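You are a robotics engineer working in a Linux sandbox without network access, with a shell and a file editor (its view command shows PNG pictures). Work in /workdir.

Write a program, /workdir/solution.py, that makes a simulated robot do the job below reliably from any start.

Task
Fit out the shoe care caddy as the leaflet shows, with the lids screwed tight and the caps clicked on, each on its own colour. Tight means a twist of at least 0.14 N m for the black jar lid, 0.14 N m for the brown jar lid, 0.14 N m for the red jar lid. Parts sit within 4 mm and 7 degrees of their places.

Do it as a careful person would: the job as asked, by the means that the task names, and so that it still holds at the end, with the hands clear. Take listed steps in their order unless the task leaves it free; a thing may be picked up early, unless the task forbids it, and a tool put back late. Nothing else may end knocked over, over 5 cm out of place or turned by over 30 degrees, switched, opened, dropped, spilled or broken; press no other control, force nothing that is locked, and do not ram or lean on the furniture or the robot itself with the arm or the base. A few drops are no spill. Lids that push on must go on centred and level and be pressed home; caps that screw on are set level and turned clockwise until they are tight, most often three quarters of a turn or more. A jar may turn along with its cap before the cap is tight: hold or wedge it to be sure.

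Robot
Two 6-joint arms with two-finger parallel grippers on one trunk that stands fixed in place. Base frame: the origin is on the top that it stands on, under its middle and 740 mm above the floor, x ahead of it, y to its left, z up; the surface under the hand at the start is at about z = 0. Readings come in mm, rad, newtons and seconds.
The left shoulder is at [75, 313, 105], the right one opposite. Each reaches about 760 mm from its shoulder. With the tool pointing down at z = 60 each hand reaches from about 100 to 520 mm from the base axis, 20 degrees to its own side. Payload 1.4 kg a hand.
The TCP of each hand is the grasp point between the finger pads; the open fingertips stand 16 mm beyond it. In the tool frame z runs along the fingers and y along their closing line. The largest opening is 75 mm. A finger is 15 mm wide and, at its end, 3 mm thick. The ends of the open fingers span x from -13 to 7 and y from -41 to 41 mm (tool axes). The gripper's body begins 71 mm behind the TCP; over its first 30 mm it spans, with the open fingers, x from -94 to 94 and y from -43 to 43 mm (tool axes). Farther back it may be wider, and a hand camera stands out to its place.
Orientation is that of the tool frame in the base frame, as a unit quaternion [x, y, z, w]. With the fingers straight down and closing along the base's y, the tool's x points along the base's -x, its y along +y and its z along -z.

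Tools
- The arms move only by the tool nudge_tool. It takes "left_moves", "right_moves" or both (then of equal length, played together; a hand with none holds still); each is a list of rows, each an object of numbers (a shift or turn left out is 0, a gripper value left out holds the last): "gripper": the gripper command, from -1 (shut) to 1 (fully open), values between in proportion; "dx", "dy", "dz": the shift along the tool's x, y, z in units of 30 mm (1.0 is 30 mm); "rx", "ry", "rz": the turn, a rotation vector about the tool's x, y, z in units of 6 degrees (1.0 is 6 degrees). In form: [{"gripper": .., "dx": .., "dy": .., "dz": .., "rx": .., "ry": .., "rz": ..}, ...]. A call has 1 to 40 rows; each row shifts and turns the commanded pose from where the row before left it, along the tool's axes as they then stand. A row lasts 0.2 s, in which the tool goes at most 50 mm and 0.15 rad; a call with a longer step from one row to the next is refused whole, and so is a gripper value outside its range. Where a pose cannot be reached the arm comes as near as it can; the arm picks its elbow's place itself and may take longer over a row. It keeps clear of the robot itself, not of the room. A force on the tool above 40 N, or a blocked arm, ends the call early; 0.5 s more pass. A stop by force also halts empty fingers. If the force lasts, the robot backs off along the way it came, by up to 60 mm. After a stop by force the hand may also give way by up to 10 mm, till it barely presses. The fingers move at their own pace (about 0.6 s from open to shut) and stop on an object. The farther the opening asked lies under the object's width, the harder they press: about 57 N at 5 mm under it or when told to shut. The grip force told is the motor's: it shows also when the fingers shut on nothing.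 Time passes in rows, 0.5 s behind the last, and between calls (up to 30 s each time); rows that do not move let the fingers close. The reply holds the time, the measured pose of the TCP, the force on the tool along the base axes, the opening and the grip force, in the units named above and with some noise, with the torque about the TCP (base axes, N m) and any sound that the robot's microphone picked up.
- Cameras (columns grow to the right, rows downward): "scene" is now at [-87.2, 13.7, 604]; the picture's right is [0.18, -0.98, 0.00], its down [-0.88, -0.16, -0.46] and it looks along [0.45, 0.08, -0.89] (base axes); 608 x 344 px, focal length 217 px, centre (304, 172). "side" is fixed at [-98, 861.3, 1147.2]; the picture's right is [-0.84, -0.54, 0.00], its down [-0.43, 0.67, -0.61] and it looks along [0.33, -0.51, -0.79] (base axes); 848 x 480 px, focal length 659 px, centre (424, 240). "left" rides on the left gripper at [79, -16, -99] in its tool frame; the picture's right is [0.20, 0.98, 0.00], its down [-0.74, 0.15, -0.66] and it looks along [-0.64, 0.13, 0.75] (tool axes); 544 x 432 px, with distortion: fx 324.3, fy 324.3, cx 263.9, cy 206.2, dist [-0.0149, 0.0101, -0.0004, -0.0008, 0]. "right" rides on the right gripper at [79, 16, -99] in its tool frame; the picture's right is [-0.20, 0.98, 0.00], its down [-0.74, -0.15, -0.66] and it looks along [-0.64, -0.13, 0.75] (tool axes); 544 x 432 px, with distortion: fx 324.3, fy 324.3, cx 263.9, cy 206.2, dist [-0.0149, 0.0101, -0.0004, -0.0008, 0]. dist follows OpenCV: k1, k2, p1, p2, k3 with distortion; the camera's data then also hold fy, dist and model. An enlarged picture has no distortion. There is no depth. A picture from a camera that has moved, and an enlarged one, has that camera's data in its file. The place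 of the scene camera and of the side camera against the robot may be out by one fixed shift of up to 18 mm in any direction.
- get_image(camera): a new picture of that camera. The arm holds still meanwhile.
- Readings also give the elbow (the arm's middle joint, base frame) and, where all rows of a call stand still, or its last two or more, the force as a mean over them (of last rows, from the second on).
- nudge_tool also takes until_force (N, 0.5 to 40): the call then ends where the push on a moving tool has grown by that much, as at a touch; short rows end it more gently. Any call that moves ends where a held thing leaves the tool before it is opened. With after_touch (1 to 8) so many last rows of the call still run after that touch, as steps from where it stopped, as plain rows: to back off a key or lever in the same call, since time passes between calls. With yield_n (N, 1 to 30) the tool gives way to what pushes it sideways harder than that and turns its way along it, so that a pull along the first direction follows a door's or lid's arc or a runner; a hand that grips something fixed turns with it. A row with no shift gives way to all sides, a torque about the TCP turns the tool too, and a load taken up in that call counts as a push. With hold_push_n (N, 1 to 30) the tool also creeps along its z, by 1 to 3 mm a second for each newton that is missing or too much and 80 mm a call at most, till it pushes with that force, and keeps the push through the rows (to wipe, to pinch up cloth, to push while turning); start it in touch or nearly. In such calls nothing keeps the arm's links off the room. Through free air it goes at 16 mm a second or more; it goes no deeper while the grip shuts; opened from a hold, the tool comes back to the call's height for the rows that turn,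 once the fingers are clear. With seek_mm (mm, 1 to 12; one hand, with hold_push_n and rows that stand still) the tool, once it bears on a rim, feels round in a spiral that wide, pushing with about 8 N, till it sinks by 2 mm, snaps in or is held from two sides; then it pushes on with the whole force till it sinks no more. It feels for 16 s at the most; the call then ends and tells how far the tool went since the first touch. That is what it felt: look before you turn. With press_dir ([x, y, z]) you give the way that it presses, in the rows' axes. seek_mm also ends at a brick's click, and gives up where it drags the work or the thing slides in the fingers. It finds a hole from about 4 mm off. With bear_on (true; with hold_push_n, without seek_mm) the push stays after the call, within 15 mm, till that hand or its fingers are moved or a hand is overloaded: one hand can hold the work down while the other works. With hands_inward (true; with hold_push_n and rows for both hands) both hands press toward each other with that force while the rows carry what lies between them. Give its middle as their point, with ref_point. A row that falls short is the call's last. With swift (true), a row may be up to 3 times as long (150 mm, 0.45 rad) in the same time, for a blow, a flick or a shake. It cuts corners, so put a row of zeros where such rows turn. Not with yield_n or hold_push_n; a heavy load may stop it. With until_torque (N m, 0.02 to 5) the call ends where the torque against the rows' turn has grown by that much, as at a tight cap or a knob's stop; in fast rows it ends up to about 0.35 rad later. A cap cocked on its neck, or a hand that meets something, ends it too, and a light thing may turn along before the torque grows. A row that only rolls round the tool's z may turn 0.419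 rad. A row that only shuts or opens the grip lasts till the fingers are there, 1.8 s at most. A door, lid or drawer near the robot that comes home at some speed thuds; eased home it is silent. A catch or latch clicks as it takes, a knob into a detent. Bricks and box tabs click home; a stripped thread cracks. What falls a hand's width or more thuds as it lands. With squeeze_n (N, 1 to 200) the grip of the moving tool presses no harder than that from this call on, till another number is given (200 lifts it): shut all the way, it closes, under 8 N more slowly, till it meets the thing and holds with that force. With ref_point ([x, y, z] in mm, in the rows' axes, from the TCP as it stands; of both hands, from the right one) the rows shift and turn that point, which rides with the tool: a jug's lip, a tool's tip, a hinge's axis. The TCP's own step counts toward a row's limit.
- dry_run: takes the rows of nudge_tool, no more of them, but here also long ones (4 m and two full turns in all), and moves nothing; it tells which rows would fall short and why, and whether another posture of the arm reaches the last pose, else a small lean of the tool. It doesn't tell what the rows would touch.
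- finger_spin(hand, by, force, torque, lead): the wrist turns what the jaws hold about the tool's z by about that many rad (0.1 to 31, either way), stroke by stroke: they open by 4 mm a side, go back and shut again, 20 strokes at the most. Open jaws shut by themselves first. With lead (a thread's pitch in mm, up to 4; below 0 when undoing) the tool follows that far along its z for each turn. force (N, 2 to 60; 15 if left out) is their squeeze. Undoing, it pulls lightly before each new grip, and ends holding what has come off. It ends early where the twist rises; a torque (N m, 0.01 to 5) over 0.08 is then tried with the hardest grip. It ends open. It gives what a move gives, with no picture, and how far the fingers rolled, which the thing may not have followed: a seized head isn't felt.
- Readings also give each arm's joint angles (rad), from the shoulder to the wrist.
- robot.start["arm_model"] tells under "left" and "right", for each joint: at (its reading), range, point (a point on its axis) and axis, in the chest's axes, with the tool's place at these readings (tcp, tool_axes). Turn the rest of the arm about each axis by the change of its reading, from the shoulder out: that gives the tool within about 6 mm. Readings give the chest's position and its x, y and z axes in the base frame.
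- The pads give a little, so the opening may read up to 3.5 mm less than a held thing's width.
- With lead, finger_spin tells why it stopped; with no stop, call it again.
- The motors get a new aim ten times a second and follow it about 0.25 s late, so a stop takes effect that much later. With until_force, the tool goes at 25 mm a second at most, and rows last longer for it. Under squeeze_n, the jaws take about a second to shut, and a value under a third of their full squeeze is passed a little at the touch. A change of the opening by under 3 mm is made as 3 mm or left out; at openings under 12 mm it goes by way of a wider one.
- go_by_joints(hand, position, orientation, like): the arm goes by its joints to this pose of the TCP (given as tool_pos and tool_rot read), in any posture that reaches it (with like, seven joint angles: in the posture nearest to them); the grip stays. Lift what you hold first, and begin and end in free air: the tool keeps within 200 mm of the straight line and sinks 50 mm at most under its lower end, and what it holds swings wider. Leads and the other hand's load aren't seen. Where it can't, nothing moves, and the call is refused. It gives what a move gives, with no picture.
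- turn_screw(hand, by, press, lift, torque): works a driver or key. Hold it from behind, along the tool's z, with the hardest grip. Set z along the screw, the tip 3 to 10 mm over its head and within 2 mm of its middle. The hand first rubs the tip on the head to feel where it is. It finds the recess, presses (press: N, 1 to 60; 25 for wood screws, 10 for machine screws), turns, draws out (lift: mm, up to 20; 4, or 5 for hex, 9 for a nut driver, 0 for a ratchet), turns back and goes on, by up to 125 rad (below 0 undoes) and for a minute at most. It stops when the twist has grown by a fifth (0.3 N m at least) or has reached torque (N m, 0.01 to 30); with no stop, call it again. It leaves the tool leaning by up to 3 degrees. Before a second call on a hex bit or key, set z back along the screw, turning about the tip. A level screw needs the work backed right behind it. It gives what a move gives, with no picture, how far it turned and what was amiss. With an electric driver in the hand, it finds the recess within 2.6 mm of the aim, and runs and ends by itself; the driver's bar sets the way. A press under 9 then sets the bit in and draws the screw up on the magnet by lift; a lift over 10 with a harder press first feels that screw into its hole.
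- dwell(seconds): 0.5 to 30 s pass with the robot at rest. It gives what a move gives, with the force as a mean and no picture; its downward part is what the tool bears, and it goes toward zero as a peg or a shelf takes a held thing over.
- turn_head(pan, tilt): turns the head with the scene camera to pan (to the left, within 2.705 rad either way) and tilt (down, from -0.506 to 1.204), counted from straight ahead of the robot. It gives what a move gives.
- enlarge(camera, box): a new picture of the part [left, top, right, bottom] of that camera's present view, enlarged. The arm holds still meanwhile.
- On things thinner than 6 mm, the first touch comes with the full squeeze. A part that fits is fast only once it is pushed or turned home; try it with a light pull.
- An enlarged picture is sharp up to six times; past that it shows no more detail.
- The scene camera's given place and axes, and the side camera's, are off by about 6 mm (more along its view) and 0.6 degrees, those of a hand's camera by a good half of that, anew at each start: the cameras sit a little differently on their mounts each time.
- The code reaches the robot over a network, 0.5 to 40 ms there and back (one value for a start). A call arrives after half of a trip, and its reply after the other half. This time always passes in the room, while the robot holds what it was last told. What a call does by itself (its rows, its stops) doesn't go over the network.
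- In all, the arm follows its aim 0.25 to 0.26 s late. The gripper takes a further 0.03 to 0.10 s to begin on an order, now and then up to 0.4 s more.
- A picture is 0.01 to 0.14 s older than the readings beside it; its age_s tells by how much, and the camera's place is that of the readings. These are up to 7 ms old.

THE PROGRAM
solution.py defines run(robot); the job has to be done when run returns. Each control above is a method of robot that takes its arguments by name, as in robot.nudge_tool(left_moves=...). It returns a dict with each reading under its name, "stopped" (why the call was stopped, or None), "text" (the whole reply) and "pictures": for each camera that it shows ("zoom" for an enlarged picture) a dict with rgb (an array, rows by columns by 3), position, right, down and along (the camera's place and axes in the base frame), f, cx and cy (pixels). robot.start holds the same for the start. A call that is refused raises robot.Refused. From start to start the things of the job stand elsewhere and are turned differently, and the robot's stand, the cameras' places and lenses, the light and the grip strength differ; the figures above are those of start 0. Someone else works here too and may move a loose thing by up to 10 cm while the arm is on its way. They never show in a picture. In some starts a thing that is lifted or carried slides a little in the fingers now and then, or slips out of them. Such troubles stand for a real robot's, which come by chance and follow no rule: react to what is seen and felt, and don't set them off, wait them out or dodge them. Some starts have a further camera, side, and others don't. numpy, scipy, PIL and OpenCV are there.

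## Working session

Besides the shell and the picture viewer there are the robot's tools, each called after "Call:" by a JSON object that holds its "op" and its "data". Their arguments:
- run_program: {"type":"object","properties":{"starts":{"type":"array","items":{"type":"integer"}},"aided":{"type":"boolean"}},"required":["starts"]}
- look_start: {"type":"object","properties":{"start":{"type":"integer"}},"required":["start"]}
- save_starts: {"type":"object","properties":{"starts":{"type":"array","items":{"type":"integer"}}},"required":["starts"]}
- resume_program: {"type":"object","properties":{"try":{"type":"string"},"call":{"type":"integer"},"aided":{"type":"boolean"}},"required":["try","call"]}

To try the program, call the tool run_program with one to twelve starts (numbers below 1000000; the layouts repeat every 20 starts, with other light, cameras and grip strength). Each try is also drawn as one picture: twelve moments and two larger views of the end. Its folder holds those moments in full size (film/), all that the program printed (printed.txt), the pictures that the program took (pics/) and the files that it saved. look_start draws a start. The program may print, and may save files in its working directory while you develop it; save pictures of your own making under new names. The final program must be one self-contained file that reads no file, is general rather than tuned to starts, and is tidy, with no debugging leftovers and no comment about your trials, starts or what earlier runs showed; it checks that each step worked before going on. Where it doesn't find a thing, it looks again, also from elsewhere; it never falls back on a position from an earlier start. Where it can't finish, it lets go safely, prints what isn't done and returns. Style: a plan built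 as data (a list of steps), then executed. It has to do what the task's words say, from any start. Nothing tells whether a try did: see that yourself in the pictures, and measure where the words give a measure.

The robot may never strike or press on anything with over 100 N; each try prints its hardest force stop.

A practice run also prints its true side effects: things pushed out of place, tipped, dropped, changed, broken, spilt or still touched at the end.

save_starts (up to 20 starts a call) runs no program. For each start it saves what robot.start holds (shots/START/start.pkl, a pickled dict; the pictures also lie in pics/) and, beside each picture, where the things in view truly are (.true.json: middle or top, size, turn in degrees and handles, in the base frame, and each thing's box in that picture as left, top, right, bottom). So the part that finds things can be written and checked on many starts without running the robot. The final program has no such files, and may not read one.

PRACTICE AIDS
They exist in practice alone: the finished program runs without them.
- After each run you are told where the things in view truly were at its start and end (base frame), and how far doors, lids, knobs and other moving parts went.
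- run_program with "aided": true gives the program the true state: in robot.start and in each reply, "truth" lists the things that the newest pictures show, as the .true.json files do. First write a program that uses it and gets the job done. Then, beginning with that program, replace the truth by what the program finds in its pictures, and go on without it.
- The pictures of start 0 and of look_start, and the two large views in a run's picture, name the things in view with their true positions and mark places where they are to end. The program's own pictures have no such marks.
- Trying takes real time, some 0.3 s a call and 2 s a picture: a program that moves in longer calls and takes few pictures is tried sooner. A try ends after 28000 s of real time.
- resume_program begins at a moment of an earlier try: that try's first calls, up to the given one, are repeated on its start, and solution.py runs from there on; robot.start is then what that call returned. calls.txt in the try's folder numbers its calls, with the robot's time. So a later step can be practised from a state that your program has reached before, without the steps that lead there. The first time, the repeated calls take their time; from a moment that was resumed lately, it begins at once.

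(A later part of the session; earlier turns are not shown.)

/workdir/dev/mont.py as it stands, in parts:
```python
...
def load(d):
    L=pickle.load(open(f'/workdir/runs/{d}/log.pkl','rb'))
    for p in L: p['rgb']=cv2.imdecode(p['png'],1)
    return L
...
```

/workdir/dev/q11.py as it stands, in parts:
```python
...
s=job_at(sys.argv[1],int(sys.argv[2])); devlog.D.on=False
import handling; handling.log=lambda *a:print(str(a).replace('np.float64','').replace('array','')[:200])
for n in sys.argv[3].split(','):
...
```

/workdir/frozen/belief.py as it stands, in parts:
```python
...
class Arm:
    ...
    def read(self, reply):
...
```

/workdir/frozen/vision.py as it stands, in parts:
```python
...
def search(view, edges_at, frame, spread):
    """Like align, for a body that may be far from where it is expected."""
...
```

View /workdir/pics/m.png

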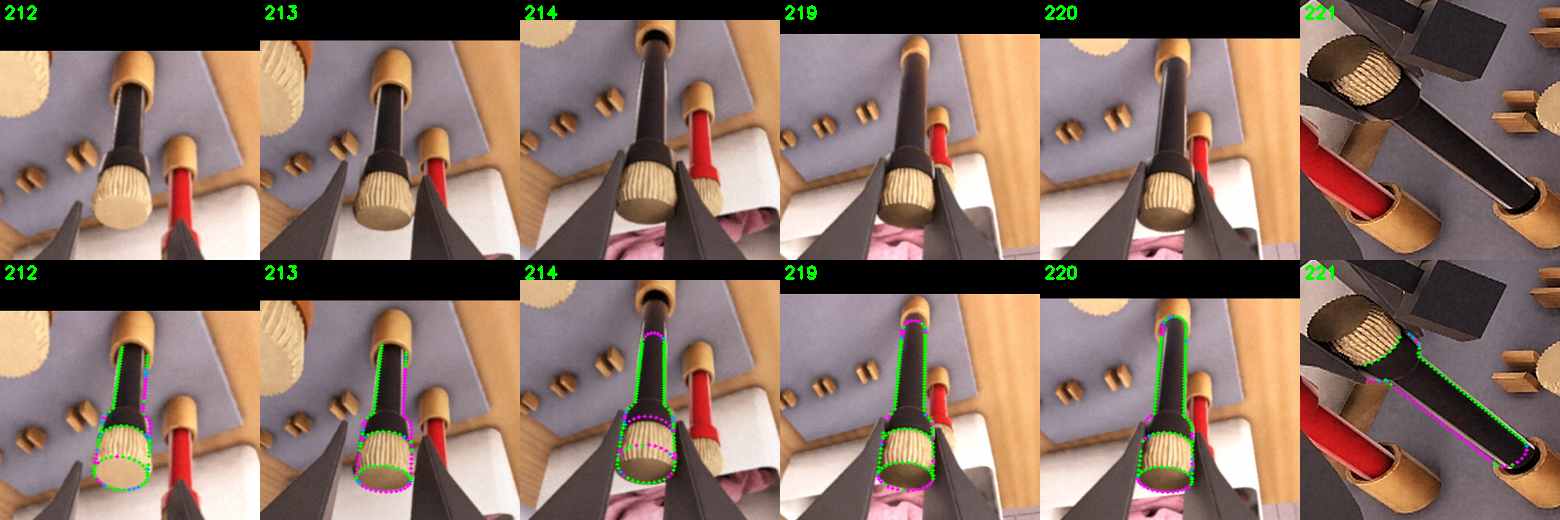

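```bash
cd /workdir/dev; export OMP_NUM_THREADS=1; a=$(grep -n "done blue cap" ../runs/047_start73/log.txt | cut -d: -f1); b=$(grep -n "done black dauber" ../runs/047_start73/log.txt | cut -d: -f1); sed -n ${a},${b}p ../runs/047_start73/log.txt | sed -E 's/ +/ /g; s/\[ /[/g; s/ cpu=[0-9]+ wall=[0-9]+//; s/ nudge//; s/ ff=[0-9.]+//; s/ t=[0-9.]+//; s/np.float64//g; s/array//g; s/ chi [0-9.]+//; s/ M=\[[^]]*\]//; s/ blur [0-9.]+//' | grep -v "fit v[0-9]* \(caddy\|rack\|mat\|blue\|white\|red\|brown\)\|^view" | cut -c1-130 | head -100; grep -c "" ../runs/047_start73/log.txt; echo $a $b
```

```text
=== checkpoint 624 done blue cap
leg black dauber left to caddy costs [(2.2)] hold [-4.62 0. 102.83] [0.34 0. -0.94]
#625 r n=32 tool=[36.37 -694.88 235.15] F=[-0.8 0.1 1.1] w=37.0 
#626 l n=17 g=37.0 tool=[253.37 353.77 151.51] F=[0. 0.6 1.1] w=37.3 
 fit v176 black dauber: share 0.79 n 112 d [-0.69 0.16 -0.09] [-0.64 -0.17 -0.02]
#628 l n=1 tool=[256.79 355.34 151.29] F=[-0.7 -0.2 -1.6] w=37.3 
#629 l n=8 tool=[268.15 364.98 112.78] F=[0.2 -1. 0.2] w=37.3 
 fit v177 black dauber: share 0.68 n 112 d [-0.42 0.04 -0.01] [-0.13 -0.03 -0.01]
 fit v177 black dauber: share 0.68 n 114 d [-0.88 0.38 -0.19] [-0.11 0.07 -0.01]
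#631 l n=1 tool=[267.47 364.54 110.61] F=[-0.1 -0.8 -1. ] w=37.3 
#632 l n=1 {'squeeze_n': 200} g=0.0 tool=[267.57 364.54 110.61] F=[-0.3 -0.7 0.3] w=24.1 
#633 l n=8 tool=[268.19 364.6 144.01] F=[-1. 0. -0.6] w=24.1 
 fit v178 black dauber: share 0.70 n 138 d [-2.63 1.97 0.24] [1.1 1.38 -0.02]
#635 l n=23 tool=[206.71 101.32 192.16] F=[0.8 -0.5 0.5] w=24.1 
 fit v179 black dauber: share 0.71 n 142 d [0.95 -0.35 0.02] [-0.15 -0.49 0.01]
#637 l n=6 tool=[209.72 99.07 150.37] F=[-0.1 -1.4 1.3] w=24.1 
 fit v180 black dauber: share 0.70 n 138 d [0.73 -0.56 -0.2 ] [-0.34 -0.48 -0.01]
 fit v180 black dauber: share 0.71 n 139 d [1.55 -0.95 0.53] [-0.06 -0.6 -0. ]
 fit v181 black dauber: share 0.47 n 96 d [0.89 -0.97 0.59] [0.04 0.05 0.02]
 fit v181 black dauber: share 0.56 n 98 d [6.77 -2.49 -0.21] [-0.85 -3.49 0.02]
 fit v180 black dauber: share 0.67 n 140 d [-3.94 1.17 1.48] [0.87 2.44 -0.06]
 fit v181 black dauber: share 0.55 n 99 d [0.41 -0.06 0.23] [0.02 -0.18 -0.01]
rel [6.92 -0.96 39.37 -1.06 -3.85 -0.11] sd [0.84 0.33 1.28]
#640 l n=8 tool=[209.4 100.85 143.11] F=[0.4 -0.4 1.5] w=24.1 
#641 l n=6 tool=[210.37 100.8 138.84] F=[-2.7 0.8 16.2] w=24.1 
lower 23.6 [-2.34 0.19 28.13 0.17 0.33 0.14]
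#642 l n=6 tool=[211.16 100.27 133.87] F=[-3.6 2. 27.9] w=24.1 
lower 14.7 [-4.01 2.19 23.25 0.79 1.03 -0.13]
#643 l n=2 {'hold_push_n': 8, 'seek_mm': 6, 'press_dir': [0.3991278122577335, -0.04094145910701844, 0.9159807784056054]} tool=[212
#644 l n=5 tool=[207.71 94.4 144.68] F=[-0.3 -0.2 -0.4] w=24.1 
 fit v182 black dauber: share 0.42 n 138 d [0.08 -0.91 0.83] [-0.66 -0.18 0.03]
 fit v182 black dauber: share 0.61 n 140 d [-2.53 -3.77 0.73] [-2.57 1.32 0.01]
 fit v183 black dauber: share 0.51 n 91 d [1.2 -0.8 0.32] [-0.12 -0.24 0.07]
 fit v183 black dauber: share 0.51 n 94 d [1.53 -0.77 -0.11] [-0.09 -0.59 0.01]
 fit v182 black dauber: share 0.62 n 142 d [0.77 -0.94 -0.73] [-0.94 -0.78 -0.1 ]
 fit v183 black dauber: share 0.51 n 92 d [0.72 -0.11 0.13] [0.01 -0.37 0.02]
rel [4.43 0.36 34.72 -2.1 -0.07 0.2 ] sd [0.44 0.29 0.54]
#647 l n=6 tool=[207.78 98.06 141.01] F=[0.2 -1.9 0.3] w=24.1 
#648 l n=6 tool=[206.78 98.8 136.95] F=[-2. 2.1 15.5] w=24.1 
lower 23.6 [4.12 1.66 27.29 0.84 -0.84 -0.1 ]
#649 l n=6 tool=[213.54 96.34 132.78] F=[-1.9 4.9 25.1] w=24.1 
lower 14.7 [-3.48 9.82 23.34 2.33 0.8 0.07]
#650 l n=8 tool=[208.76 98.21 145.79] F=[0.2 0.3 -0.3] w=24.1 
 fit v184 black dauber: share 0.43 n 143 d [0.6 -1.44 0.76] [-1.04 -0.55 -0.02]
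 fit v184 black dauber: share 0.63 n 138 d [9.59 -10.73 1.42] [-5.92 -5.26 -0.09]
 fit v185 black dauber: share 0.33 n 93 d [1.98 -2.53 0.28] [-1. -0.86 -0.02]
 fit v185 black dauber: share 0.55 n 95 d [8.77 -8.39 1.59] [-4.05 -4.53 -0.08]
 fit v184 black dauber: share 0.62 n 138 d [9.68 -10.83 1.38] [-6. -5.35 -0.16]
 fit v185 black dauber: share 0.55 n 95 d [8.77 -8.39 1.59] [-4.05 -4.53 -0.08]
 fit v184 black dauber: share 0.64 n 139 d [0.2 -0.17 -0.07] [-0.15 -0.14 0. ]
 fit v185 black dauber: share 0.56 n 92 d [-3.61 3.19 0.24] [2.02 2.27 0.06]
 fit v184 black dauber: share 0.64 n 139 d [1.53 -2.83 -0.05] [-1.62 -0.9 -0.12]
 fit v185 black dauber: share 0.56 n 93 d [0.16 0.06 -0.02] [0.03 -0.12 -0. ]
 fit v184 black dauber: share 0.51 n 142 d [6.34 -7.35 1.5 ] [-3.94 -3.35 -0.01]
 fit v185 black dauber: share 0.46 n 94 d [5.15 -6.61 0.56] [-3.37 -2.63 -0.05]
 swing black dauber 6 [0.64 0.56] [0.13 0.1 ]
 fit v184 black dauber: share 0.63 n 138 d [1.48 -2.82 -0.03] [-1.62 -0.84 -0.03]
 fit v185 black dauber: share 0.40 n 93 d [-1.26 1.08 0.13] [0.52 0.71 0.02]
rel [11.85 -8.78 38.09 -5. -5.73 -0.14] sd [1.39 1.22 0.53]
#653 l n=14 tool=[208.79 98.04 145.44] F=[1.1 0.7 -0.7] w=23.8 
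 fit v186 black dauber: share 0.64 n 141 d [1.29 -1.11 -0.22] [-0.69 -0.8 -0.01]
 fit v186 black dauber: share 0.64 n 145 d [1.7 -1.41 -0.21] [-0.84 -1.02 -0.06]
 fit v187 black dauber: share 0.35 n 63 d [-0.69 0.76 -0.13] [0.14 0.23 -0.01]
 fit v187 black dauber: share 0.54 n 61 d [2.86 -0.06 2.06] [-0.77 -2.45 -0.05]
 fit v186 black dauber: share 0.65 n 142 d [-2.03 -0.58 -1.84] [0.4 1.85 -0.01]
 fit v187 black dauber: share 0.56 n 61 d [1.03 -0.13 1.62] [0.09 -0.52 -0.05]
rel [6.58 -0.55 38.7 -1.29 -3.43 -0.03] sd [1.21 0.34 2.04]
#656 l n=8 tool=[208.17 99.59 138.73] F=[0.3 0.4 0.1] w=23.8 
#657 l n=6 tool=[209.56 100.87 135.11] F=[-4.5 2. 16.9] w=24.1 
lower 23.6 [-1.71 0.75 28.52 0.52 0.19 -0.33]
#658 l n=6 tool=[223.98 94.27 133.69] F=[-0.8 2.5 16.6] w=23.8 
lower 14.7 [-16.37 19.54 27.85 3.98 3.28 0.6 ]
#659 l n=8 tool=[210.98 98.63 144.88] F=[0.3 0.1 -0.9] w=23.8 
 fit v188 black dauber: share 0.53 n 140 d [-1.44 -3.05 -2.69] [-2.19 0.1 -0.54]
 fit v188 black dauber: share 0.75 n 124 d [11.67 -17.43 1.04] [-9.09 -5.5 0.5 ]
 fit v189 black dauber: share 0.11 n 37 d [0.26 -0.61 -0.03] [-0.33 -0.15 0. ]
 fit v189 black dauber: share 0.57 n 47 d [7.67 -13.99 3.21] [-8.26 -4.38 0.14]
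 fit v188 black dauber: share 0.75 n 121 d [9.51 -15.34 1.05] [-7.78 -4.12 0.49]
 fit v189 black dauber: share 0.57 n 47 d [7.67 -13.99 3.21] [-8.26 -4.38 0.14]
 fit v188 black dauber: share 0.77 n 117 d [0.33 -0.4 -0.03] [-0.19 -0.1 0.1 ]
 fit v189 black dauber: share 0.53 n 57 d [-0.58 0.77 -0.57] [-0.08 0.03 0.09]
 fit v188 black dauber: share 0.79 n 133 d [1.48 -0.88 -2.93] [-0.04 -0.31 0.38]
 fit v189 black dauber: share 0.48 n 50 d [0.56 -0.23 -0.11] [-0.15 -0.33 0.02]
 fit v188 black dauber: share 0.57 n 136 d [3.63 -9.43 -1.2 ] [-6.28 -2.81 -0.02]
 fit v189 black dauber: share 0.52 n 54 d [9.4 -14.25 2.14] [-7.95 -5.24 0.14]
 swing black dauber 9 [0.77 0.53] [0.2 0.01]
rel [-2.83 3.77 38.32 0.9 0.71 0.33] sd [1.76 1.53 2.12]
#662 l n=3 tool=[211.25 98.86 139.75] F=[0.1 -1.7 0.8] w=23.8 
#663 l n=6 tool=[212.63 98.06 136.13] F=[-1.3 0.6 10.2] w=23.8 
lower 23.6 [-4.22 6.02 29.56 1.3 0.86 0.25]
#664 l n=6 tool=[212.34 97.94 146.67] F=[0.9 0.4 0.2] w=23.8 
 fit v190 black dauber: share 0.61 n 140 d [-2.46 -3.29 -2.44] [-2.41 0.95 -0.07]
 fit v190 black dauber: share 0.75 n 116 d [13.92 -19.65 1.92] [-10.02 -6.4 0.53]
 fit v191 black dauber: share 0.12 n 40 d [0.46 -0.5 0.07] [-0.24 -0.22 0.04]
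 fit v191 black dauber: share 0.57 n 60 d [17.43 -15.61 2.6 ] [-8.4 -9.54 -0.07]
 fit v190 black dauber: share 0.72 n 118 d [15.97 -16.38 3.82] [-7.73 -7.35 0.23]
 fit v191 black dauber: share 0.57 n 60 d [17.43 -15.61 2.6 ] [-8.4 -9.54 -0.07]
 fit v190 black dauber: share 0.73 n 116 d [0.67 -0.69 0.01] [-0.26 -0.19 0.12]
 fit v191 black dauber: share 0.50 n 58 d [-1.85 2.32 -0.16] [0.76 0.67 -0.06]
 fit v190 black dauber: share 0.62 n 115 d [0.76 -2.57 0.41] [-1.31 -0.23 0.02]
2445
1594 2286
```

```bash
cd /workdir/dev; export OMP_NUM_THREADS=1; python crop.py 047_start73 "[180,181,182,183,184,185]" "black dauber" 70; sed -n 1,175p vision.py
```

```text
from solid import *
from copy import copy
from dataclasses import dataclass, replace

# ------------------------------------------------------------------ vision

SHEEN = np.array([0, 10, 20])  # what the room's light may add to the colour of a glossy thing


class View:
    """A picture without distortion, with the pose of its camera."""

    def __init__(self, picture, frame=None):
        rgb = np.ascontiguousarray(picture["rgb"])
        self.f, self.centre = picture["f"], np.array([picture["cx"], picture["cy"]]) - 0.5
        if picture.get("dist") is not None:
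            lens, plain = (np.array([[self.f, 0, self.centre[0]], [0, fy, self.centre[1]], [0, 0, 1]])
                           for fy in (picture.get("fy") or self.f, self.f))
            maps = cv2.initUndistortRectifyMap(lens, np.array(picture["dist"], float), None, plain,
                                               rgb.shape[1::-1], cv2.CV_32FC1)
            rgb = cv2.remap(rgb, *maps, cv2.INTER_CUBIC, borderMode=cv2.BORDER_REPLICATE)
        self.rgb, self.size = rgb, np.array(rgb.shape[1::-1])
        self.soft = cv2.GaussianBlur(rgb.astype(np.float32), (0, 0), 0.7)
        self.told = pose(picture["position"], Rotation.from_matrix(
            np.array([picture["right"], picture["down"], picture["along"]]).T).as_matrix())
        self.frame = self.told if frame is None else frame

    def shrunk(self, factor):
        """The same view with fewer pixels."""
        view = copy(self)
        view.soft = cv2.resize(cv2.GaussianBlur(self.soft, (0, 0), 0.45 * factor), None, fx=1 / factor, fy=1 / factor)
        view.f, view.centre = self.f / factor, (self.centre + 0.5) / factor - 0.5
        view.size = np.array(view.soft.shape[1::-1])
        return view

    def project(self, points):
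        local = apply(inv(self.frame), points)
        return self.centre + self.f * local[..., :2] / np.maximum(local[..., 2:], 1.0)

    def rays(self, pixels):
        flat = (np.asarray(pixels, float) - self.centre) / self.f
        return unit(np.concatenate([flat, np.ones_like(flat[..., :1])], -1)) @ self.frame[:3, :3].T

    def on_level(self, pixels, z):
        rays = self.rays(pixels)
        return self.frame[:3, 3] + rays * (z - self.frame[2, 3]) / rays[..., 2:]

    def inside(self, pixels, margin=3):
        return ((pixels >= margin) & (pixels <= self.size - 1 - margin)).all(-1)

    def sample(self, pixels, image=None):
        flat = np.asarray(pixels, np.float32).reshape(-1, 2)
        padded = np.zeros(((len(flat) // 1024 + 1) * 1024, 2), np.float32)
        padded[:len(flat)] = flat
        out = cv2.remap(self.soft if image is None else image, padded.reshape(-1, 1024, 2), None,
                        cv2.INTER_LINEAR, borderMode=cv2.BORDER_REPLICATE)
        return out.reshape(len(padded), -1)[:len(flat)].reshape(np.shape(pixels)[:-1] + (3,))


def expected_edges(view, shape, frame, others):
    """The edges of a body that the view should show: points and tangents in the
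    body's frame, the change of tone across them, and a mark: 1 where that may run
    either way, as in a shadow, and 2 where it may also be missing."""
    eye = view.frame[:3, 3]
    points, tangents = shape.edges(apply(inv(frame), eye))
    world = apply(frame, points)
    pixels = view.project(world)
    along = view.project(world + tangents @ frame[:3, :3].T) - pixels
    reach = np.linalg.norm(world - eye, axis=1)
    sine = np.linalg.norm(along, axis=1) * reach / view.f
    keep = view.inside(pixels) & (sine > 0.2)
    if not keep.any():
        return points[keep], tangents[keep], points[keep], np.zeros(0, int)
    points, tangents, pixels, reach, sine = points[keep], tangents[keep], pixels[keep], reach[keep], sine[keep]
    normal = unit(along[keep]) @ [[0, 1], [-1, 0]]
    count = len(points)
    bodies, rays = [(shape, frame), *others], view.rays(np.vstack([pixels - 0.3 * normal, pixels + 0.3 * normal]))
    depth, colour, owner = trace(bodies, eye, rays)
    shaded = np.array([body.glossy for body, _ in bodies] + [False])[owner] & (eye[2] + depth * rays[:, 2] < 42)
    depth, colour, owner = depth.reshape(2, count), colour.reshape(2, count, 3), owner.reshape(2, count)
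    grazing = (tangents[:, 2] == 1) & (len(shape.tubes) > 0)
    slop = 2.0 + np.sqrt(reach / view.f) * np.where(grazing, 4.0 / sine, 1.6)
    keep = ((owner == 0) & (np.abs(depth - reach) < slop + 3)).any(0) & (depth > reach - slop).all(0)
    unknown = np.isnan(colour[..., 0]) & (owner > 0)
    colour[unknown] = 128.0
    change = tone(colour[1]) - tone(colour[0])
    optional = (owner == 0).all(0) & shape.glossy | unknown.any(0)
    either = np.maximum(2 * optional, (shaded.reshape(2, count) & (owner > 0)).any(0))
    keep &= np.linalg.norm(change, axis=1) > 0.11
    return points[keep], tangents[keep], change[keep], either[keep]


def outline(view, shape, frame, others, riders=()):
    """As expected_edges, with those of the riders: shapes and their poses in the body.
    Only their lower edges count, since tall things may lean."""
    carried = [(rider, frame @ local) for rider, local in riders]
    found = [expected_edges(view, shape, frame, carried + others)]
    for k, (rider, local) in enumerate(riders):
        points, tangents, change, either = expected_edges(
            view, *carried[k], [(shape, frame), *carried[:k], *carried[k + 1:], *others])
        low = apply(local, points)[:, 2] < 60
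        found.append((apply(local, points[low]), tangents[low] @ local[:3, :3].T, change[low], either[low]))
    return tuple(map(np.concatenate, zip(*found)))


def tone(colours):
    """Colours on a scale in which a change of hue counts more than one of light."""
    logs = np.log(colours + 25.0)
    return (logs - 0.5 * logs.mean(-1, keepdims=True)).astype(np.float32)


def agreement(change, expected, either):
    """Near 1 where a change of tone runs as expected, 0 where it doesn't."""
    along = np.einsum("...i,...i->...", change, unit(expected).astype(np.float32))
    along = np.maximum(along, -along * (either > 0))
    return along ** 3 / (np.einsum("...i,...i->...", change, change) + 1e-8) ** 1.5


def edge_strength(view, pixels, normal, expected, either, reach):
    """How much each edge looks as expected at offsets from -reach to reach across it,
    in grey levels and as a quality from 0 to 1."""
    offsets = np.arange(-reach - 1, reach + 1.01, 0.5)
    line = pixels[:, None] + offsets[:, None] * normal[:, None]
    side = normal[:, None] @ [[0, 1.2], [-1.2, 0]]
    profile = (view.sample(line) + view.sample(line + side) + view.sample(line - side)) / 3
    tones = tone(profile)
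    change = tones[:, 4:] - tones[:, :-4]
    gate = agreement(change, expected[:, None], either[:, None]) * view.inside(line[:, 2:-2], 1)
    quality = np.tanh(gate * np.linalg.norm(change, axis=-1) / faintest(expected)[:, None])
    return offsets[2:-2], np.linalg.norm(profile[:, 4:] - profile[:, :-4], axis=-1) * gate, quality


def faintest(expected):
    """The change of tone at which an edge begins to count fully."""
    return 0.025 + 0.22 * np.linalg.norm(expected, axis=-1)


def nudged(frame, twist):
    """The frame shifted and turned by a twist given in its own axes."""
    return frame @ pose(twist[:3], expm(twist[3:]))


def twist_of(frame, other):
    step = inv(frame) @ other
    return np.r_[step[:3, 3], logm(step)]


def adjoint(frame):
    """Turns a twist in a frame's own axes into the same motion in its parent's axes."""
    out = np.kron(np.eye(2), frame[:3, :3])
    out[:3, 3:] = np.cross(frame[:3, 3], frame[:3, :3].T).T
    return out


def edge_geometry(view, frame, points, tangents):
    """Pixels and normals of edge points, and how they move with the body's twist."""
    relative = inv(view.frame) @ frame
    local = apply(relative, points)
    depth = np.maximum(local[:, 2:], 1.0)
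    pixels = view.centre + view.f * local[:, :2] / depth
    ahead = tangents @ relative[:3, :3].T
    normal = unit(ahead[:, :2] - local[:, :2] / depth * ahead[:, 2:]) @ [[0, 1], [-1, 0]]
    push = view.f / depth * np.c_[normal, -(normal * local[:, :2] / depth).sum(1)] @ relative[:3, :3]
    return pixels, normal, np.c_[push, np.cross(points, push)]


def find_edges(view, frame, edges, reach):
    """Offset (px) from each expected edge to the best match near it, with its quality."""
    points, tangents, expected, either = edges
    pixels, normal, jacobian = edge_geometry(view, frame, points, tangents)
    offsets, match, quality = edge_strength(view, pixels, normal, expected, either, reach)
    peak = np.zeros(match.shape, bool)
    peak[:, 1:-1] = (match[:, 1:-1] >= match[:, :-2]) & (match[:, 1:-1] > match[:, 2:])
    quality = quality * peak
    best = np.clip((quality * np.exp(-0.7 * (offsets / reach) ** 2)).argmax(1), 1, len(offsets) - 2)
```

View /workdir/pics/m.png

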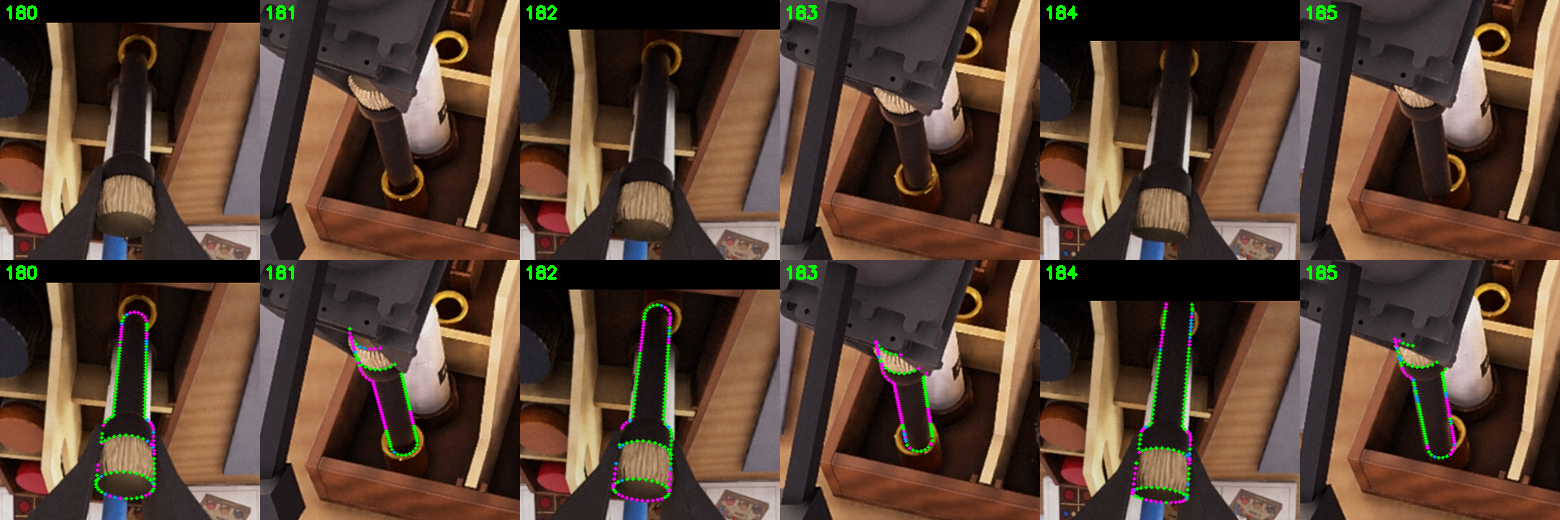

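```bash
cd /workdir/dev; cat > y1.py <<'E'
import glob,re,sys
import numpy as np
num=lambda s:[float(x) for x in re.findall(r'-?\d+\.?\d*(?:e-?\d+)?',s)]
for d in sorted(glob.glob('/workdir/runs/04[2-7]_start*')):
    L=open(d+'/log.txt').read().split('\n'); cur=None; out={}
    for i,l in enumerate(L):
        m=re.match(r'leg (\w+ dauber|shoe horn)',l)
        if m: cur=m[1]; out.setdefault(cur,[])
        elif l.startswith('leg '): cur=None
        if not cur: continue
        if l.startswith('rel'):
            v=num(l); out[cur].append('r(%.0f,%.0f)'%(np.hypot(v[0],v[1]),np.hypot(v[3],v[4])))
        if l.startswith('lower') and num(l)[0]>20:
            F=num(re.search(r'F=\[[^]]*\]',L[i-1])[0]); out[cur].append('F%.0f'%F[2])
        if l.startswith('lower') and 4<num(l)[0]<=20:
            F=num(re.search(r'F=\[[^]]*\]',L[i-1])[0]); 
            if F[2]>3: out[cur].append('f%.0f'%F[2])
        if 'seek_mm' in l: out[cur].append('SEEK')
        if l.startswith('TROUBLE'): out[cur].append('T')
    print(d[-11:],' | '.join(k[:3]+' '+' '.join(v[:22]) for k,v in out.items()))
E
python y1.py
```

```text
042_start22 bla T r(0,0) F-1 | bro T T r(2,0) F1 | red T r(4,1) F-0 | sho T r(2,0) F2
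042_start24 bla T T T T | bro T T T T | red T T T T | sho T T T T
042_start33 bla T r(5,3) F-0 | bro T r(2,0) F1 | red T r(2,0) F4 SEEK | sho T T T T
043_start40 bla r(4,1) F-0 | bro r(0,0) F-0 | red r(2,0) F1 | sho r(1,0) F1
043_start41 
043_start42 bla r(1,0) F0 | bro r(1,0) F0 | red r(0,0) F-0 | sho r(1,0) F0
043_start43 bla r(2,2) F0 | bro r(1,0) F0 | red r(3,0) F1 | sho r(2,0) F1
043_start44 
043_start45 bla r(6,3) F1 | bro r(2,0) F-0 | red r(3,0) F-1 | sho r(1,0) F0
043_start47 bla r(2,1) F1 | bro r(1,0) F0 | red r(1,0) F0 | sho r(5,3) F0
043_start48 bla r(10,3) F0 | bro r(0,1) F0 | red r(1,0) F1 | sho r(1,0) F0
043_start51 bla r(2,1) F2 | bro r(1,1) F1 | red r(3,0) F1 | sho r(3,1) F0
043_start53 bla r(1,0) F18 f15 SEEK r(35,7) F-0 T T T T T T T
044_start41 
045_start44 
046_start41 
046_start44 
047_start49 bla T r(1,0) F12 f18 r(2,1) F-0 T T T T T T
047_start50 
047_start52 bla r(2,0) F-0 | bro r(2,1) F1 | red r(3,0) F1 | sho r(2,0) F-0
047_start54 bla r(2,2) F1 | bro r(2,0) F1 | red r(2,1) F1 | sho r(5,2) F-0
047_start55 bla r(3,1) F0 | bro r(4,1) F-1 | red r(2,1) F-0 | sho r(3,3) F1
047_start56 
047_start57 bla r(1,0) F0 | bro r(0,0) F2 | red r(2,0) F0 | sho r(1,1) F-0
047_start58 
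047_start59 bla r(1,0) F0 | bro r(2,1) F-1 | red r(1,0) F0 | sho r(1,0) F1
047_start61 bla r(3,0) F1 | bro r(2,1) F1 | red r(2,0) F-1 | sho r(1,0) F1
047_start64 bla r(2,0) F1 | bro r(1,0) F1 | red r(2,1) F1 | sho r(1,0) F2
047_start73 bla r(7,4) F16 f28 SEEK r(4,2) F16 f25 r(15,8) r(7,4) F17 f17 r(5,1) F10 r(6,2) F10 T r(4,2) F4 f10 r(3,1) F4 f7 | bro r(1,0) F1 | red r(2,0) F-1 | sho r(2,0) F0
```

```bash
cd /workdir/dev; cat > y2.py <<'E'
from vv import *
import re
# tilt of the held dauber (tip offset in the tool's x,y,z) from the clasp on, per view
for d in sorted(glob.glob('/workdir/runs/04[3-7]_start*')):
    L=open(d+'/log.txt').read().split('\n'); r=d.split('/')[-1]
    for name in ('black dauber','brown dauber'):
        idx=[i for i,l in enumerate(L) if l.startswith('leg '+name)]
        if not idx: continue
        hand=L[idx[0]].split()[3]; out=[]; base=None; shut=False
        for l in L[idx[0]:]:
            if 'squeeze_n' in l: shut=True
            if l.startswith('lower') or l.startswith('TROUBLE'): break
            m=re.match(r'view (\d+)',l)
            if m and shut:
                p=pickle.load(open(f'{d}/v/{m[1]}.pkl','rb')); loc=inv(p['arms'][hand][0])@p['things'][name]
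                base=loc if base is None else base
                out.append('(%.0f %.0f %.0f)'%tuple(loc[:3,3]-base[:3,3]))
            m=re.match(r'\s+fit v\d+ '+name+r': share ([\d.]+).*d \[([^]]*)\]',l)
            if m and shut: out.append(m[1][1:]+':%.0f'%np.linalg.norm([float(x) for x in m[2].split()]))
            if 'swing' in l: out.append('SW')
            if l.startswith('rel'): out.append('rel')
        print(r[-2:],name[:3],' '.join(out)[:220])
E
OMP_NUM_THREADS=1 python y2.py
```

```text
40 bla (0 0 0) .77:4 (-3 0 1) .69:1 .69:2 (-3 0 1) .54:0 .61:3 (-3 0 1) .62:2 .71:4 rel
40 bro (0 0 0) .78:3 (-3 1 0) .68:3 .72:2 (0 1 0) .65:1 .66:2 (0 1 1) .80:1 rel
42 bla (0 0 0) .75:6 (5 -1 -2) .64:1 .75:7 (-1 0 -0) .58:1 .67:13 (-2 -0 0) .20:0 .78:6 rel
42 bro (0 0 0) .72:2 (-2 -1 0) .65:1 .69:2 (-1 -1 0) .63:1 .64:1 (-1 -1 0) .54:0 .84:3 rel
43 bla (0 0 0) .55:2 .58:3 (-1 1 1) .66:2 .73:2 (-2 2 1) .61:0 .71:2 (-0 2 2) .75:0 rel
43 bro (0 0 0) .66:3 .67:4 (-2 -1 1) .76:2 (-1 -1 0) .79:0 (-1 -1 1) .88:1 rel
45 bla (0 0 0) .77:4 (-3 -0 1) .61:2 .62:8 (-2 -0 1) .60:0 .64:1 (-2 -0 1) .50:2 .62:7 rel
45 bro (0 0 0) .75:4 (-4 -1 1) .62:4 .72:6 (-8 -1 4) .70:0 (-8 -1 4) .96:3 rel
47 bla (0 0 0) .77:3 (-2 1 -0) .79:1 (-1 1 -0) .70:0 .76:1 (-1 1 -0) .50:0 .48:1 rel
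47 bro (0 0 0) .78:4 (-3 1 1) .86:2 (-1 0 1) .74:0 (-1 0 1) .82:0 rel
48 bla (0 0 0) .78:3 (-2 -0 1) .69:1 .73:4 (-1 0 0) .71:1 (-0 -0 0) .60:1 .71:4 rel
48 bro (0 0 0) .70:2 .70:4 (1 0 -1) .75:2 (-0 1 -1) .65:1 .80:1 (-1 0 -0) .83:0 rel
51 bla (0 0 0) .61:2 .63:3 (-1 0 0) .73:1 (-2 1 1) .77:0 (-1 1 1) .61:0 .69:2 rel
51 bro (0 0 0) .72:4 (-3 2 1) .79:3 (-1 1 1) .76:1 (-1 0 1) .59:0 .62:3 rel
53 bla (0 0 0) .52:2 .76:26 (-24 4 8) .48:3 .66:25 (-24 4 8) .48:1 .64:23 (-24 4 8) .43:5 .58:18 rel
49 bla (0 0 0) .49:2 .77:25
52 bla (0 0 0) .79:3 (-3 -0 1) .72:1 (-3 -0 1) (-3 -0 1) .70:0 .64:2 .63:2 .70:3 .64:1 rel
52 bro (0 0 0) .74:3 (-3 -1 1) .71:2 (-1 -2 1) (-1 -2 1) .63:0 .79:2 .66:2 .75:2 .79:2 .70:2 rel
54 bla (0 0 0) .46:2 .64:31 (-0 -0 0) .75:1 (-0 1 0) (-0 1 0) .61:0 .73:5 .50:2 .62:11 .71:2 .62:9 .50:3 .59:0 .68:1 .49:0 SW rel
54 bro (0 0 0) .75:4 (-3 1 1) .67:2 .66:3 (-1 0 0) (-1 0 0) .68:0 .67:1 .87:2 .68:2 .89:1 rel
55 bla (0 0 0) .64:3 .65:4 (-3 1 1) .73:2 (-1 1 1) (-1 1 1) .74:1 .85:1 rel
55 bro (0 0 0) .73:3 (-2 1 -0) .72:1 (-2 -0 0) (-2 -0 0) .68:0 .80:3 .77:3 rel
57 bla (0 0 0) .70:2 (-2 0 1) .74:1 (-1 1 1) (-1 1 1) .66:0 .63:7 .93:0 .67:1 .93:3 rel
57 bro (0 0 0) .62:2 .62:6 (-2 -0 1) .71:2 (-1 0 0) (-1 0 0) .66:0 .70:0 .72:0 .71:0 .73:0 rel
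59 bla (0 0 0) .63:3 .64:4 (-2 1 1) .77:2 (-1 2 0) (-1 2 0) .71:0 .80:1 rel
59 bro (0 0 0) .56:1 .69:27 (0 1 -0) .75:3 (-1 -0 1) (-1 -0 1) .73:1 .84:2 rel
61 bla (0 0 0) .74:3 (-3 0 1) .73:1 (-2 -0 1) (-2 -0 1) .72:0 .82:2 rel
61 bro (0 0 0) .79:3 (-3 -0 0) .77:2 (-1 -0 -0) (-1 -0 -0) .73:0 .82:0 rel
64 bla (0 0 0) .64:3 .77:20 (-3 -1 1) .73:2 (-1 -0 1) (-1 -0 1) .70:0 .71:1 .75:0 rel
64 bro (0 0 0) .71:3 (-2 -0 1) .81:2 (-1 -0 1) (-1 -0 1) .78:0 .71:0 rel
73 bla (0 0 0) .70:3 (-3 1 1) .71:1 (-2 0 1) (-2 0 1) .70:1 .71:2 .47:1 .56:7 .67:4 .55:0 rel
73 bro (0 0 0) .74:2 (-2 0 1) .71:2 (0 -0 1) (0 -0 1) .73:1 .80:1 rel
```

```bash
cd /workdir/dev; cat > lg <<'E'
#!/bin/bash
# lg run "from-regex" "to-regex" "keep-regex" [lines] [width]
f=/workdir/runs/$1/log.txt; a=$(grep -n "$2" $f | head -1 | cut -d: -f1); b=$(grep -n "$3" $f | tail -1 | cut -d: -f1)
sed -n ${a},${b}p $f | sed -E 's/ +/ /g; s/\[ /[/g; s/ \]/]/g; s/ cpu=[0-9]+ wall=[0-9]+//; s/ nudge//; s/ ff=[0-9.]+//; s/ t=[0-9.]+//; s/np.float64//g; s/array//g; s/ chi [0-9.]+//; s/ M=\[[^]]*\]//' | grep -E "$4" | cut -c1-${6:-140} | head -${5:-60}
E
chmod +x lg; ./lg 047_start61 "^leg white cap" "done white cap" "white cap|TROUBLE|squeeze" 70; grep "^leg white cap\|TROUBLE" ../runs/047_start64/log.txt | cut -c1-150
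```

```text
TROUBLE white cap the white cap is not between the fingers
TROUBLE white cap the white cap is not between the fingers
TROUBLE white cap the white cap is not between the fingers
TROUBLE white cap the white cap is not between the fingers
TROUBLE white cap the white cap is not between the fingerssed: -e expression #1, char 1: unknown command: ','
```

```bash
cd /workdir/dev; ./lg 047_start61 "done blue bottle" "done white cap" "white cap|TROUBLE|squeeze" 60 170
```

```text
rescue white cap 0.0 [('right', (3.7), ([0., 0., 14.]), ([0.94, 0. , 0.34])), ('right', (3.9), ([0., 0., 14.]), ([0.87, 0. , 0.5])), ('right', (4.1), ([0., 0., 17.]), ([0
 fit v165 white cap: share 0.96 n 24 blur 1.5 d [1.91 -1.17 1.65] [-1.1 -0.75 0.06]
 cap end white cap facing -0.94 low 0.45 middle 0.65
 fit v166 white cap: share 0.40 n 10 blur 0.8 d [0.14 -0.07 -0.02] [-0.07 -0.09 0.01]
#604 r n=1 {'squeeze_n': 200} g=0.0 tool=[458.04 -184.95 19.8] F=[-1. -0.9 -0.3] w=28.2 
 fit v167 white cap: share 0.72 n 18 blur 1.8 d [-1.08 -0.13 0.73] [0.05 -0.08 -0.01]
 fit v167 white cap: share 0.86 n 14 blur 5.5 d [-0.73 -0. 1.94] [0.26 -0.32 -0.05]
meeting white cap cost 6.1 [253.49 23.17 218.58] [0.31 0.94 -0.12] taker [0.53 -0.83 -0.15] [-0. 0. 17.] [0.34 0. -0.94]
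 fit v168 white cap: share 0.14 n 38 blur 1.9 d [-0.63 -0.04 0.27] [-0.1 -0.26 -0.01]
 fit v168 white cap: share 0.30 n 46 blur 5.9 d [-6.31 -1.8 0.17] [2.65 -13.9 -0.08]
 fit v169 white cap: share 0.91 n 58 blur 1.4 d [0.81 0.94 2.93] [0.18 -0.3 0.]
 fit v170 white cap: share 0.27 n 55 blur 1.6 d [-0.54 -0.03 0.33] [0.54 -1.23 0.02]
 fit v170 white cap: share 0.27 n 56 blur 6.1 d [-0.41 -0.17 1.69] [0.54 -1.72 -0.01]
 fit v171 white cap: share 0.24 n 51 blur 2.0 d [3.1 0.6 -1.31] [-1.04 1.96 -0.04]
 fit v171 white cap: share 0.33 n 55 blur 7.5 d [1.99 0.8 4.] [-1.37 3.88 0.01]
TROUBLE white cap the white cap is not between the fingers
meeting white cap cost 5.8 [268.51 -87.53 269.17] [0.54 0.81 -0.21] taker [0.33 -0.94 0.05] [-0. 0. 17.] [0.34 0. -0.94]
 fit v177 white cap: share 0.33 n 36 blur 1.7 d [-1.27 -0.33 0.58] [0.03 -0.03 -0.]
 fit v177 white cap: share 0.32 n 38 blur 5.9 d [-1.38 -0.32 -0.18] [0.37 -2.48 0.01]
 fit v179 white cap: share 0.26 n 58 blur 1.6 d [-0.35 0.03 0.26] [0.62 -1.49 0.03]
 fit v179 white cap: share 0.29 n 55 blur 6.0 d [-0.14 -0.04 0.63] [0.72 -2.21 0.01]
 fit v180 white cap: share 0.29 n 52 blur 2.0 d [1.39 0.52 -0.61] [-0.56 0.92 -0.02]
 fit v180 white cap: share 0.30 n 53 blur 7.4 d [2.69 0.98 2.38] [0.84 -2.93 0.01]
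TROUBLE white cap the white cap is not between the fingers
meeting white cap cost 5.1 [236.04 27.34 271.22] [0.48 0.87 0.1] taker [0.38 -0.9 -0.21] [0. 0. 17.] [0.17 0. -0.98]
 fit v186 white cap: share 0.05 n 39 blur 1.7 d [0.54 0.18 -0.29] [0.02 -0.04 -0.]
 fit v186 white cap: share 0.22 n 42 blur 5.9 d [-6.7 -1.88 1.34] [1.03 -5.06 0.01]
 fit v187 white cap: share 0.87 n 39 blur 1.2 d [-2.3 1.36 1.17] [0.1 -0.58 0.03]
 fit v188 white cap: share 0.27 n 62 blur 1.4 d [0.76 0.08 -0.31] [0.09 -0.33 -0.]
 fit v188 white cap: share 0.28 n 61 blur 6.1 d [0.93 0.22 1.63] [0.55 -1.2 0.03]
 fit v189 white cap: share 0.11 n 56 blur 1.6 d [0.84 0.14 -0.36] [-0.03 -0.15 -0.01]
 fit v189 white cap: share 0.30 n 56 blur 7.2 d [4.23 1.1 3.9] [2.08 -5.77 0.02]
TROUBLE white cap the white cap is not between the fingers
meeting white cap cost 5.8 [277.39 70.85 273.63] [0.23 0.97 0.1] taker [0.64 -0.75 -0.16] [-0. 0. 17.] [0.34 0. -0.94]
 fit v195 white cap: share 0.51 n 39 blur 1.5 d [-1.17 -0.58 0.41] [0.17 -0.12 0.01]
 fit v195 white cap: share 0.47 n 34 blur 5.9 d [-1.7 -0.58 0.06] [0.14 1.07 0.01]
 cap end white cap facing -0.98 low 0.60 middle 0.97
 fit v196 white cap: share 1.00 n 10 blur 1.0 d [-0.68 0.72 -0.3] [0.01 0.09 0.02]
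 fit v197 white cap: share 0.02 n 56 blur 0.7 d [-0.06 0.04 0.04] [-0. 0.03 -0.]
 fit v197 white cap: share 0.26 n 57 blur 6.0 d [2.42 0.65 -0.38] [0.37 -1.27 0.]
 fit v198 white cap: share 0.10 n 51 blur 0.9 d [-0.16 0.09 0.1] [0.11 -0.12 -0.]
 fit v198 white cap: share 0.40 n 52 blur 7.5 d [4.52 1.3 -0.33] [1.07 -3.75 0.01]
TROUBLE white cap the white cap is not between the fingers
meeting white cap cost 5.1 [314.98 -20.52 329.12] [0.33 0.92 0.23] taker [0.5 -0.75 -0.44] [0. 0. 17.] [0.17 0. -0.98]
 fit v204 white cap: share 0.46 n 37 blur 0.5 d [-0.01 -0.05 0.01] [0.03 0.08 0.01]
 fit v204 white cap: share 0.56 n 39 blur 5.7 d [1.11 0.32 -1.17] [1.01 -3.08 0.01]
 cap end white cap facing -0.96 low 0.56 middle 0.72
 fit v205 white cap: share 0.98 n 49 blur 2.0 d [-0.05 0.21 0.22] [-0.08 -0.25 0.03]
 fit v206 white cap: share 0.02 n 56 blur 0.8 d [0.05 -0.02 0.] [0.01 -0.05 0.]
 fit v206 white cap: share 0.27 n 63 blur 5.7 d [1.79 0.49 1.44] [-0.35 1.85 -0.]
 fit v207 white cap: share 0.12 n 56 blur 1.0 d [0.05 -0.02 -0.02] [-0.04 0.04 -0.]
 fit v207 white cap: share 0.31 n 62 blur 7.1 d [5.02 1.19 6.83] [2.2 -5.66 0.07]
TROUBLE white cap the white cap is not between the fingers
meeting white cap cost 5.9 [221.93 29.95 216.82] [0.29 0.96 -0.01] taker [0.37 -0.69 -0.63] [0. 0. 14.] [0.34 0. -0.94]
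 fit v213 white cap: share 0.29 n 42 blur 0.4 d [-0.01 0. -0.01] [-0.05 0.05 -0.]
 fit v213 white cap: share 0.49 n 39 blur 5.7 d [3.37 1.56 6.29] [0.93 -5.03 -0.12]
 fit v214 white cap: share 0.97 n 60 blur 1.0 d [-0.1 0.33 0.06] [0.24 -0.1 -0.04]
 fit v215 white cap: share 0.28 n 26 blur 0.7 d [0.59 -0.39 -0.21] [0.04 -0.4 0.02]
 fit v215 white cap: share 0.59 n 27 blur 5.9 d [0.37 0.11 1.03] [-0.91 3.12 -0.01]
 fit v216 white cap: share 0.67 n 32 blur 1.0 d [0.43 -0.11 0.46] [0. -0.35 0.03]
```

```bash
cd /workdir/dev; export OMP_NUM_THREADS=1; python crop.py 047_start61 "[168,169,170,171,188,189]" "white cap" 35; grep -n "def cap_shape" -A6 models.py; grep -n "def gripper_shape" -B8 -A22 models.py; grep -n "^PAINT" -A8 models.py
```

```text
120:def cap_shape(paint):
121-    return turned((12, 14.9, 0, 21, paint), (0, 14.9, 21, 23.3, paint), (0, 13.6, 23.3, 24.6, paint), glossy=True)
122-
123-
124-# A finger's sections from the tip back: z, x from, x to, inner face, outer face.
125-FINGER = np.array([(15.6, -5.5, 6.0, 0.0, 3.2), (-6.4, -27.7, 5.4, 1.2, 7.0), (-28.4, -46.8, 4.9, 2.5, 16.1),
126-                   (-48.4, -70.0, 4.3, 3.6, 25.0), (-62.4, -90.0, 3.9, 4.3, 25.0)])
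122-
123-
124-# A finger's sections from the tip back: z, x from, x to, inner face, outer face.
125-FINGER = np.array([(15.6, -5.5, 6.0, 0.0, 3.2), (-6.4, -27.7, 5.4, 1.2, 7.0), (-28.4, -46.8, 4.9, 2.5, 16.1),
126-                   (-48.4, -70.0, 4.3, 3.6, 25.0), (-62.4, -90.0, 3.9, 4.3, 25.0)])
127-
128-
129-@lru_cache(maxsize=None)
130:def gripper_shape(opening):
131-    blocks = [([(x, s * (opening / 2 + y), z) for z, *span in FINGER[k:k + 2] for x in span[:2] for y in span[2:]], DARK)
132-              for k in range(len(FINGER) - 1) for s in BOTH]
133-    body = [(box(-92, 4, -66, 66, -90, -57), DARK), (box(-76, -12, -32, 32, -200, -90), DARK)]
134-    body.append((box(-12, 85, -18, 18, -150, -112), DARK))
135-    return Shape(blocks, step=2.5, vague=body)
136-
137-
138-LINKS = [Shape(vague=[(box(-45, 45, -48, 48, -40, length + 40), ANY)]) for length in (UPPER, FORE, WRIST)]
7:PAINT = {"red": ((198, 48, 55), (142, 26, 27)), "brown": ((166, 89, 42), (130, 64, 27)),
8-         "black": ((48, 45, 48), (30, 25, 25)), "white": ((228, 218, 212), (212, 202, 192)),
9-         "blue": ((47, 86, 149), (29, 64, 123))}
10-WALNUT, WALNUT_FLOOR = ((130, 82, 58), (78, 42, 26)), ((80, 46, 31), (80, 46, 31))
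11-BEECH, BRISTLE = ((232, 210, 158), (182, 141, 88)), ((231, 211, 159), (168, 134, 94))
12-BRASS, AMBER = ((220, 185, 80), (62, 28, 6)), ((225, 182, 85), (218, 150, 30))
13-FELT, SPONGE = ((122, 115, 117), (90, 85, 87)), ((98, 89, 81), (80, 73, 68))
14-HOLDER, CHOCK = ((205, 155, 95), (145, 98, 55)), ((140, 86, 44), (95, 55, 26))
15-TUB, PAPER = ((228, 218, 205), (205, 194, 182)), ((228, 218, 210), (228, 218, 210))
```

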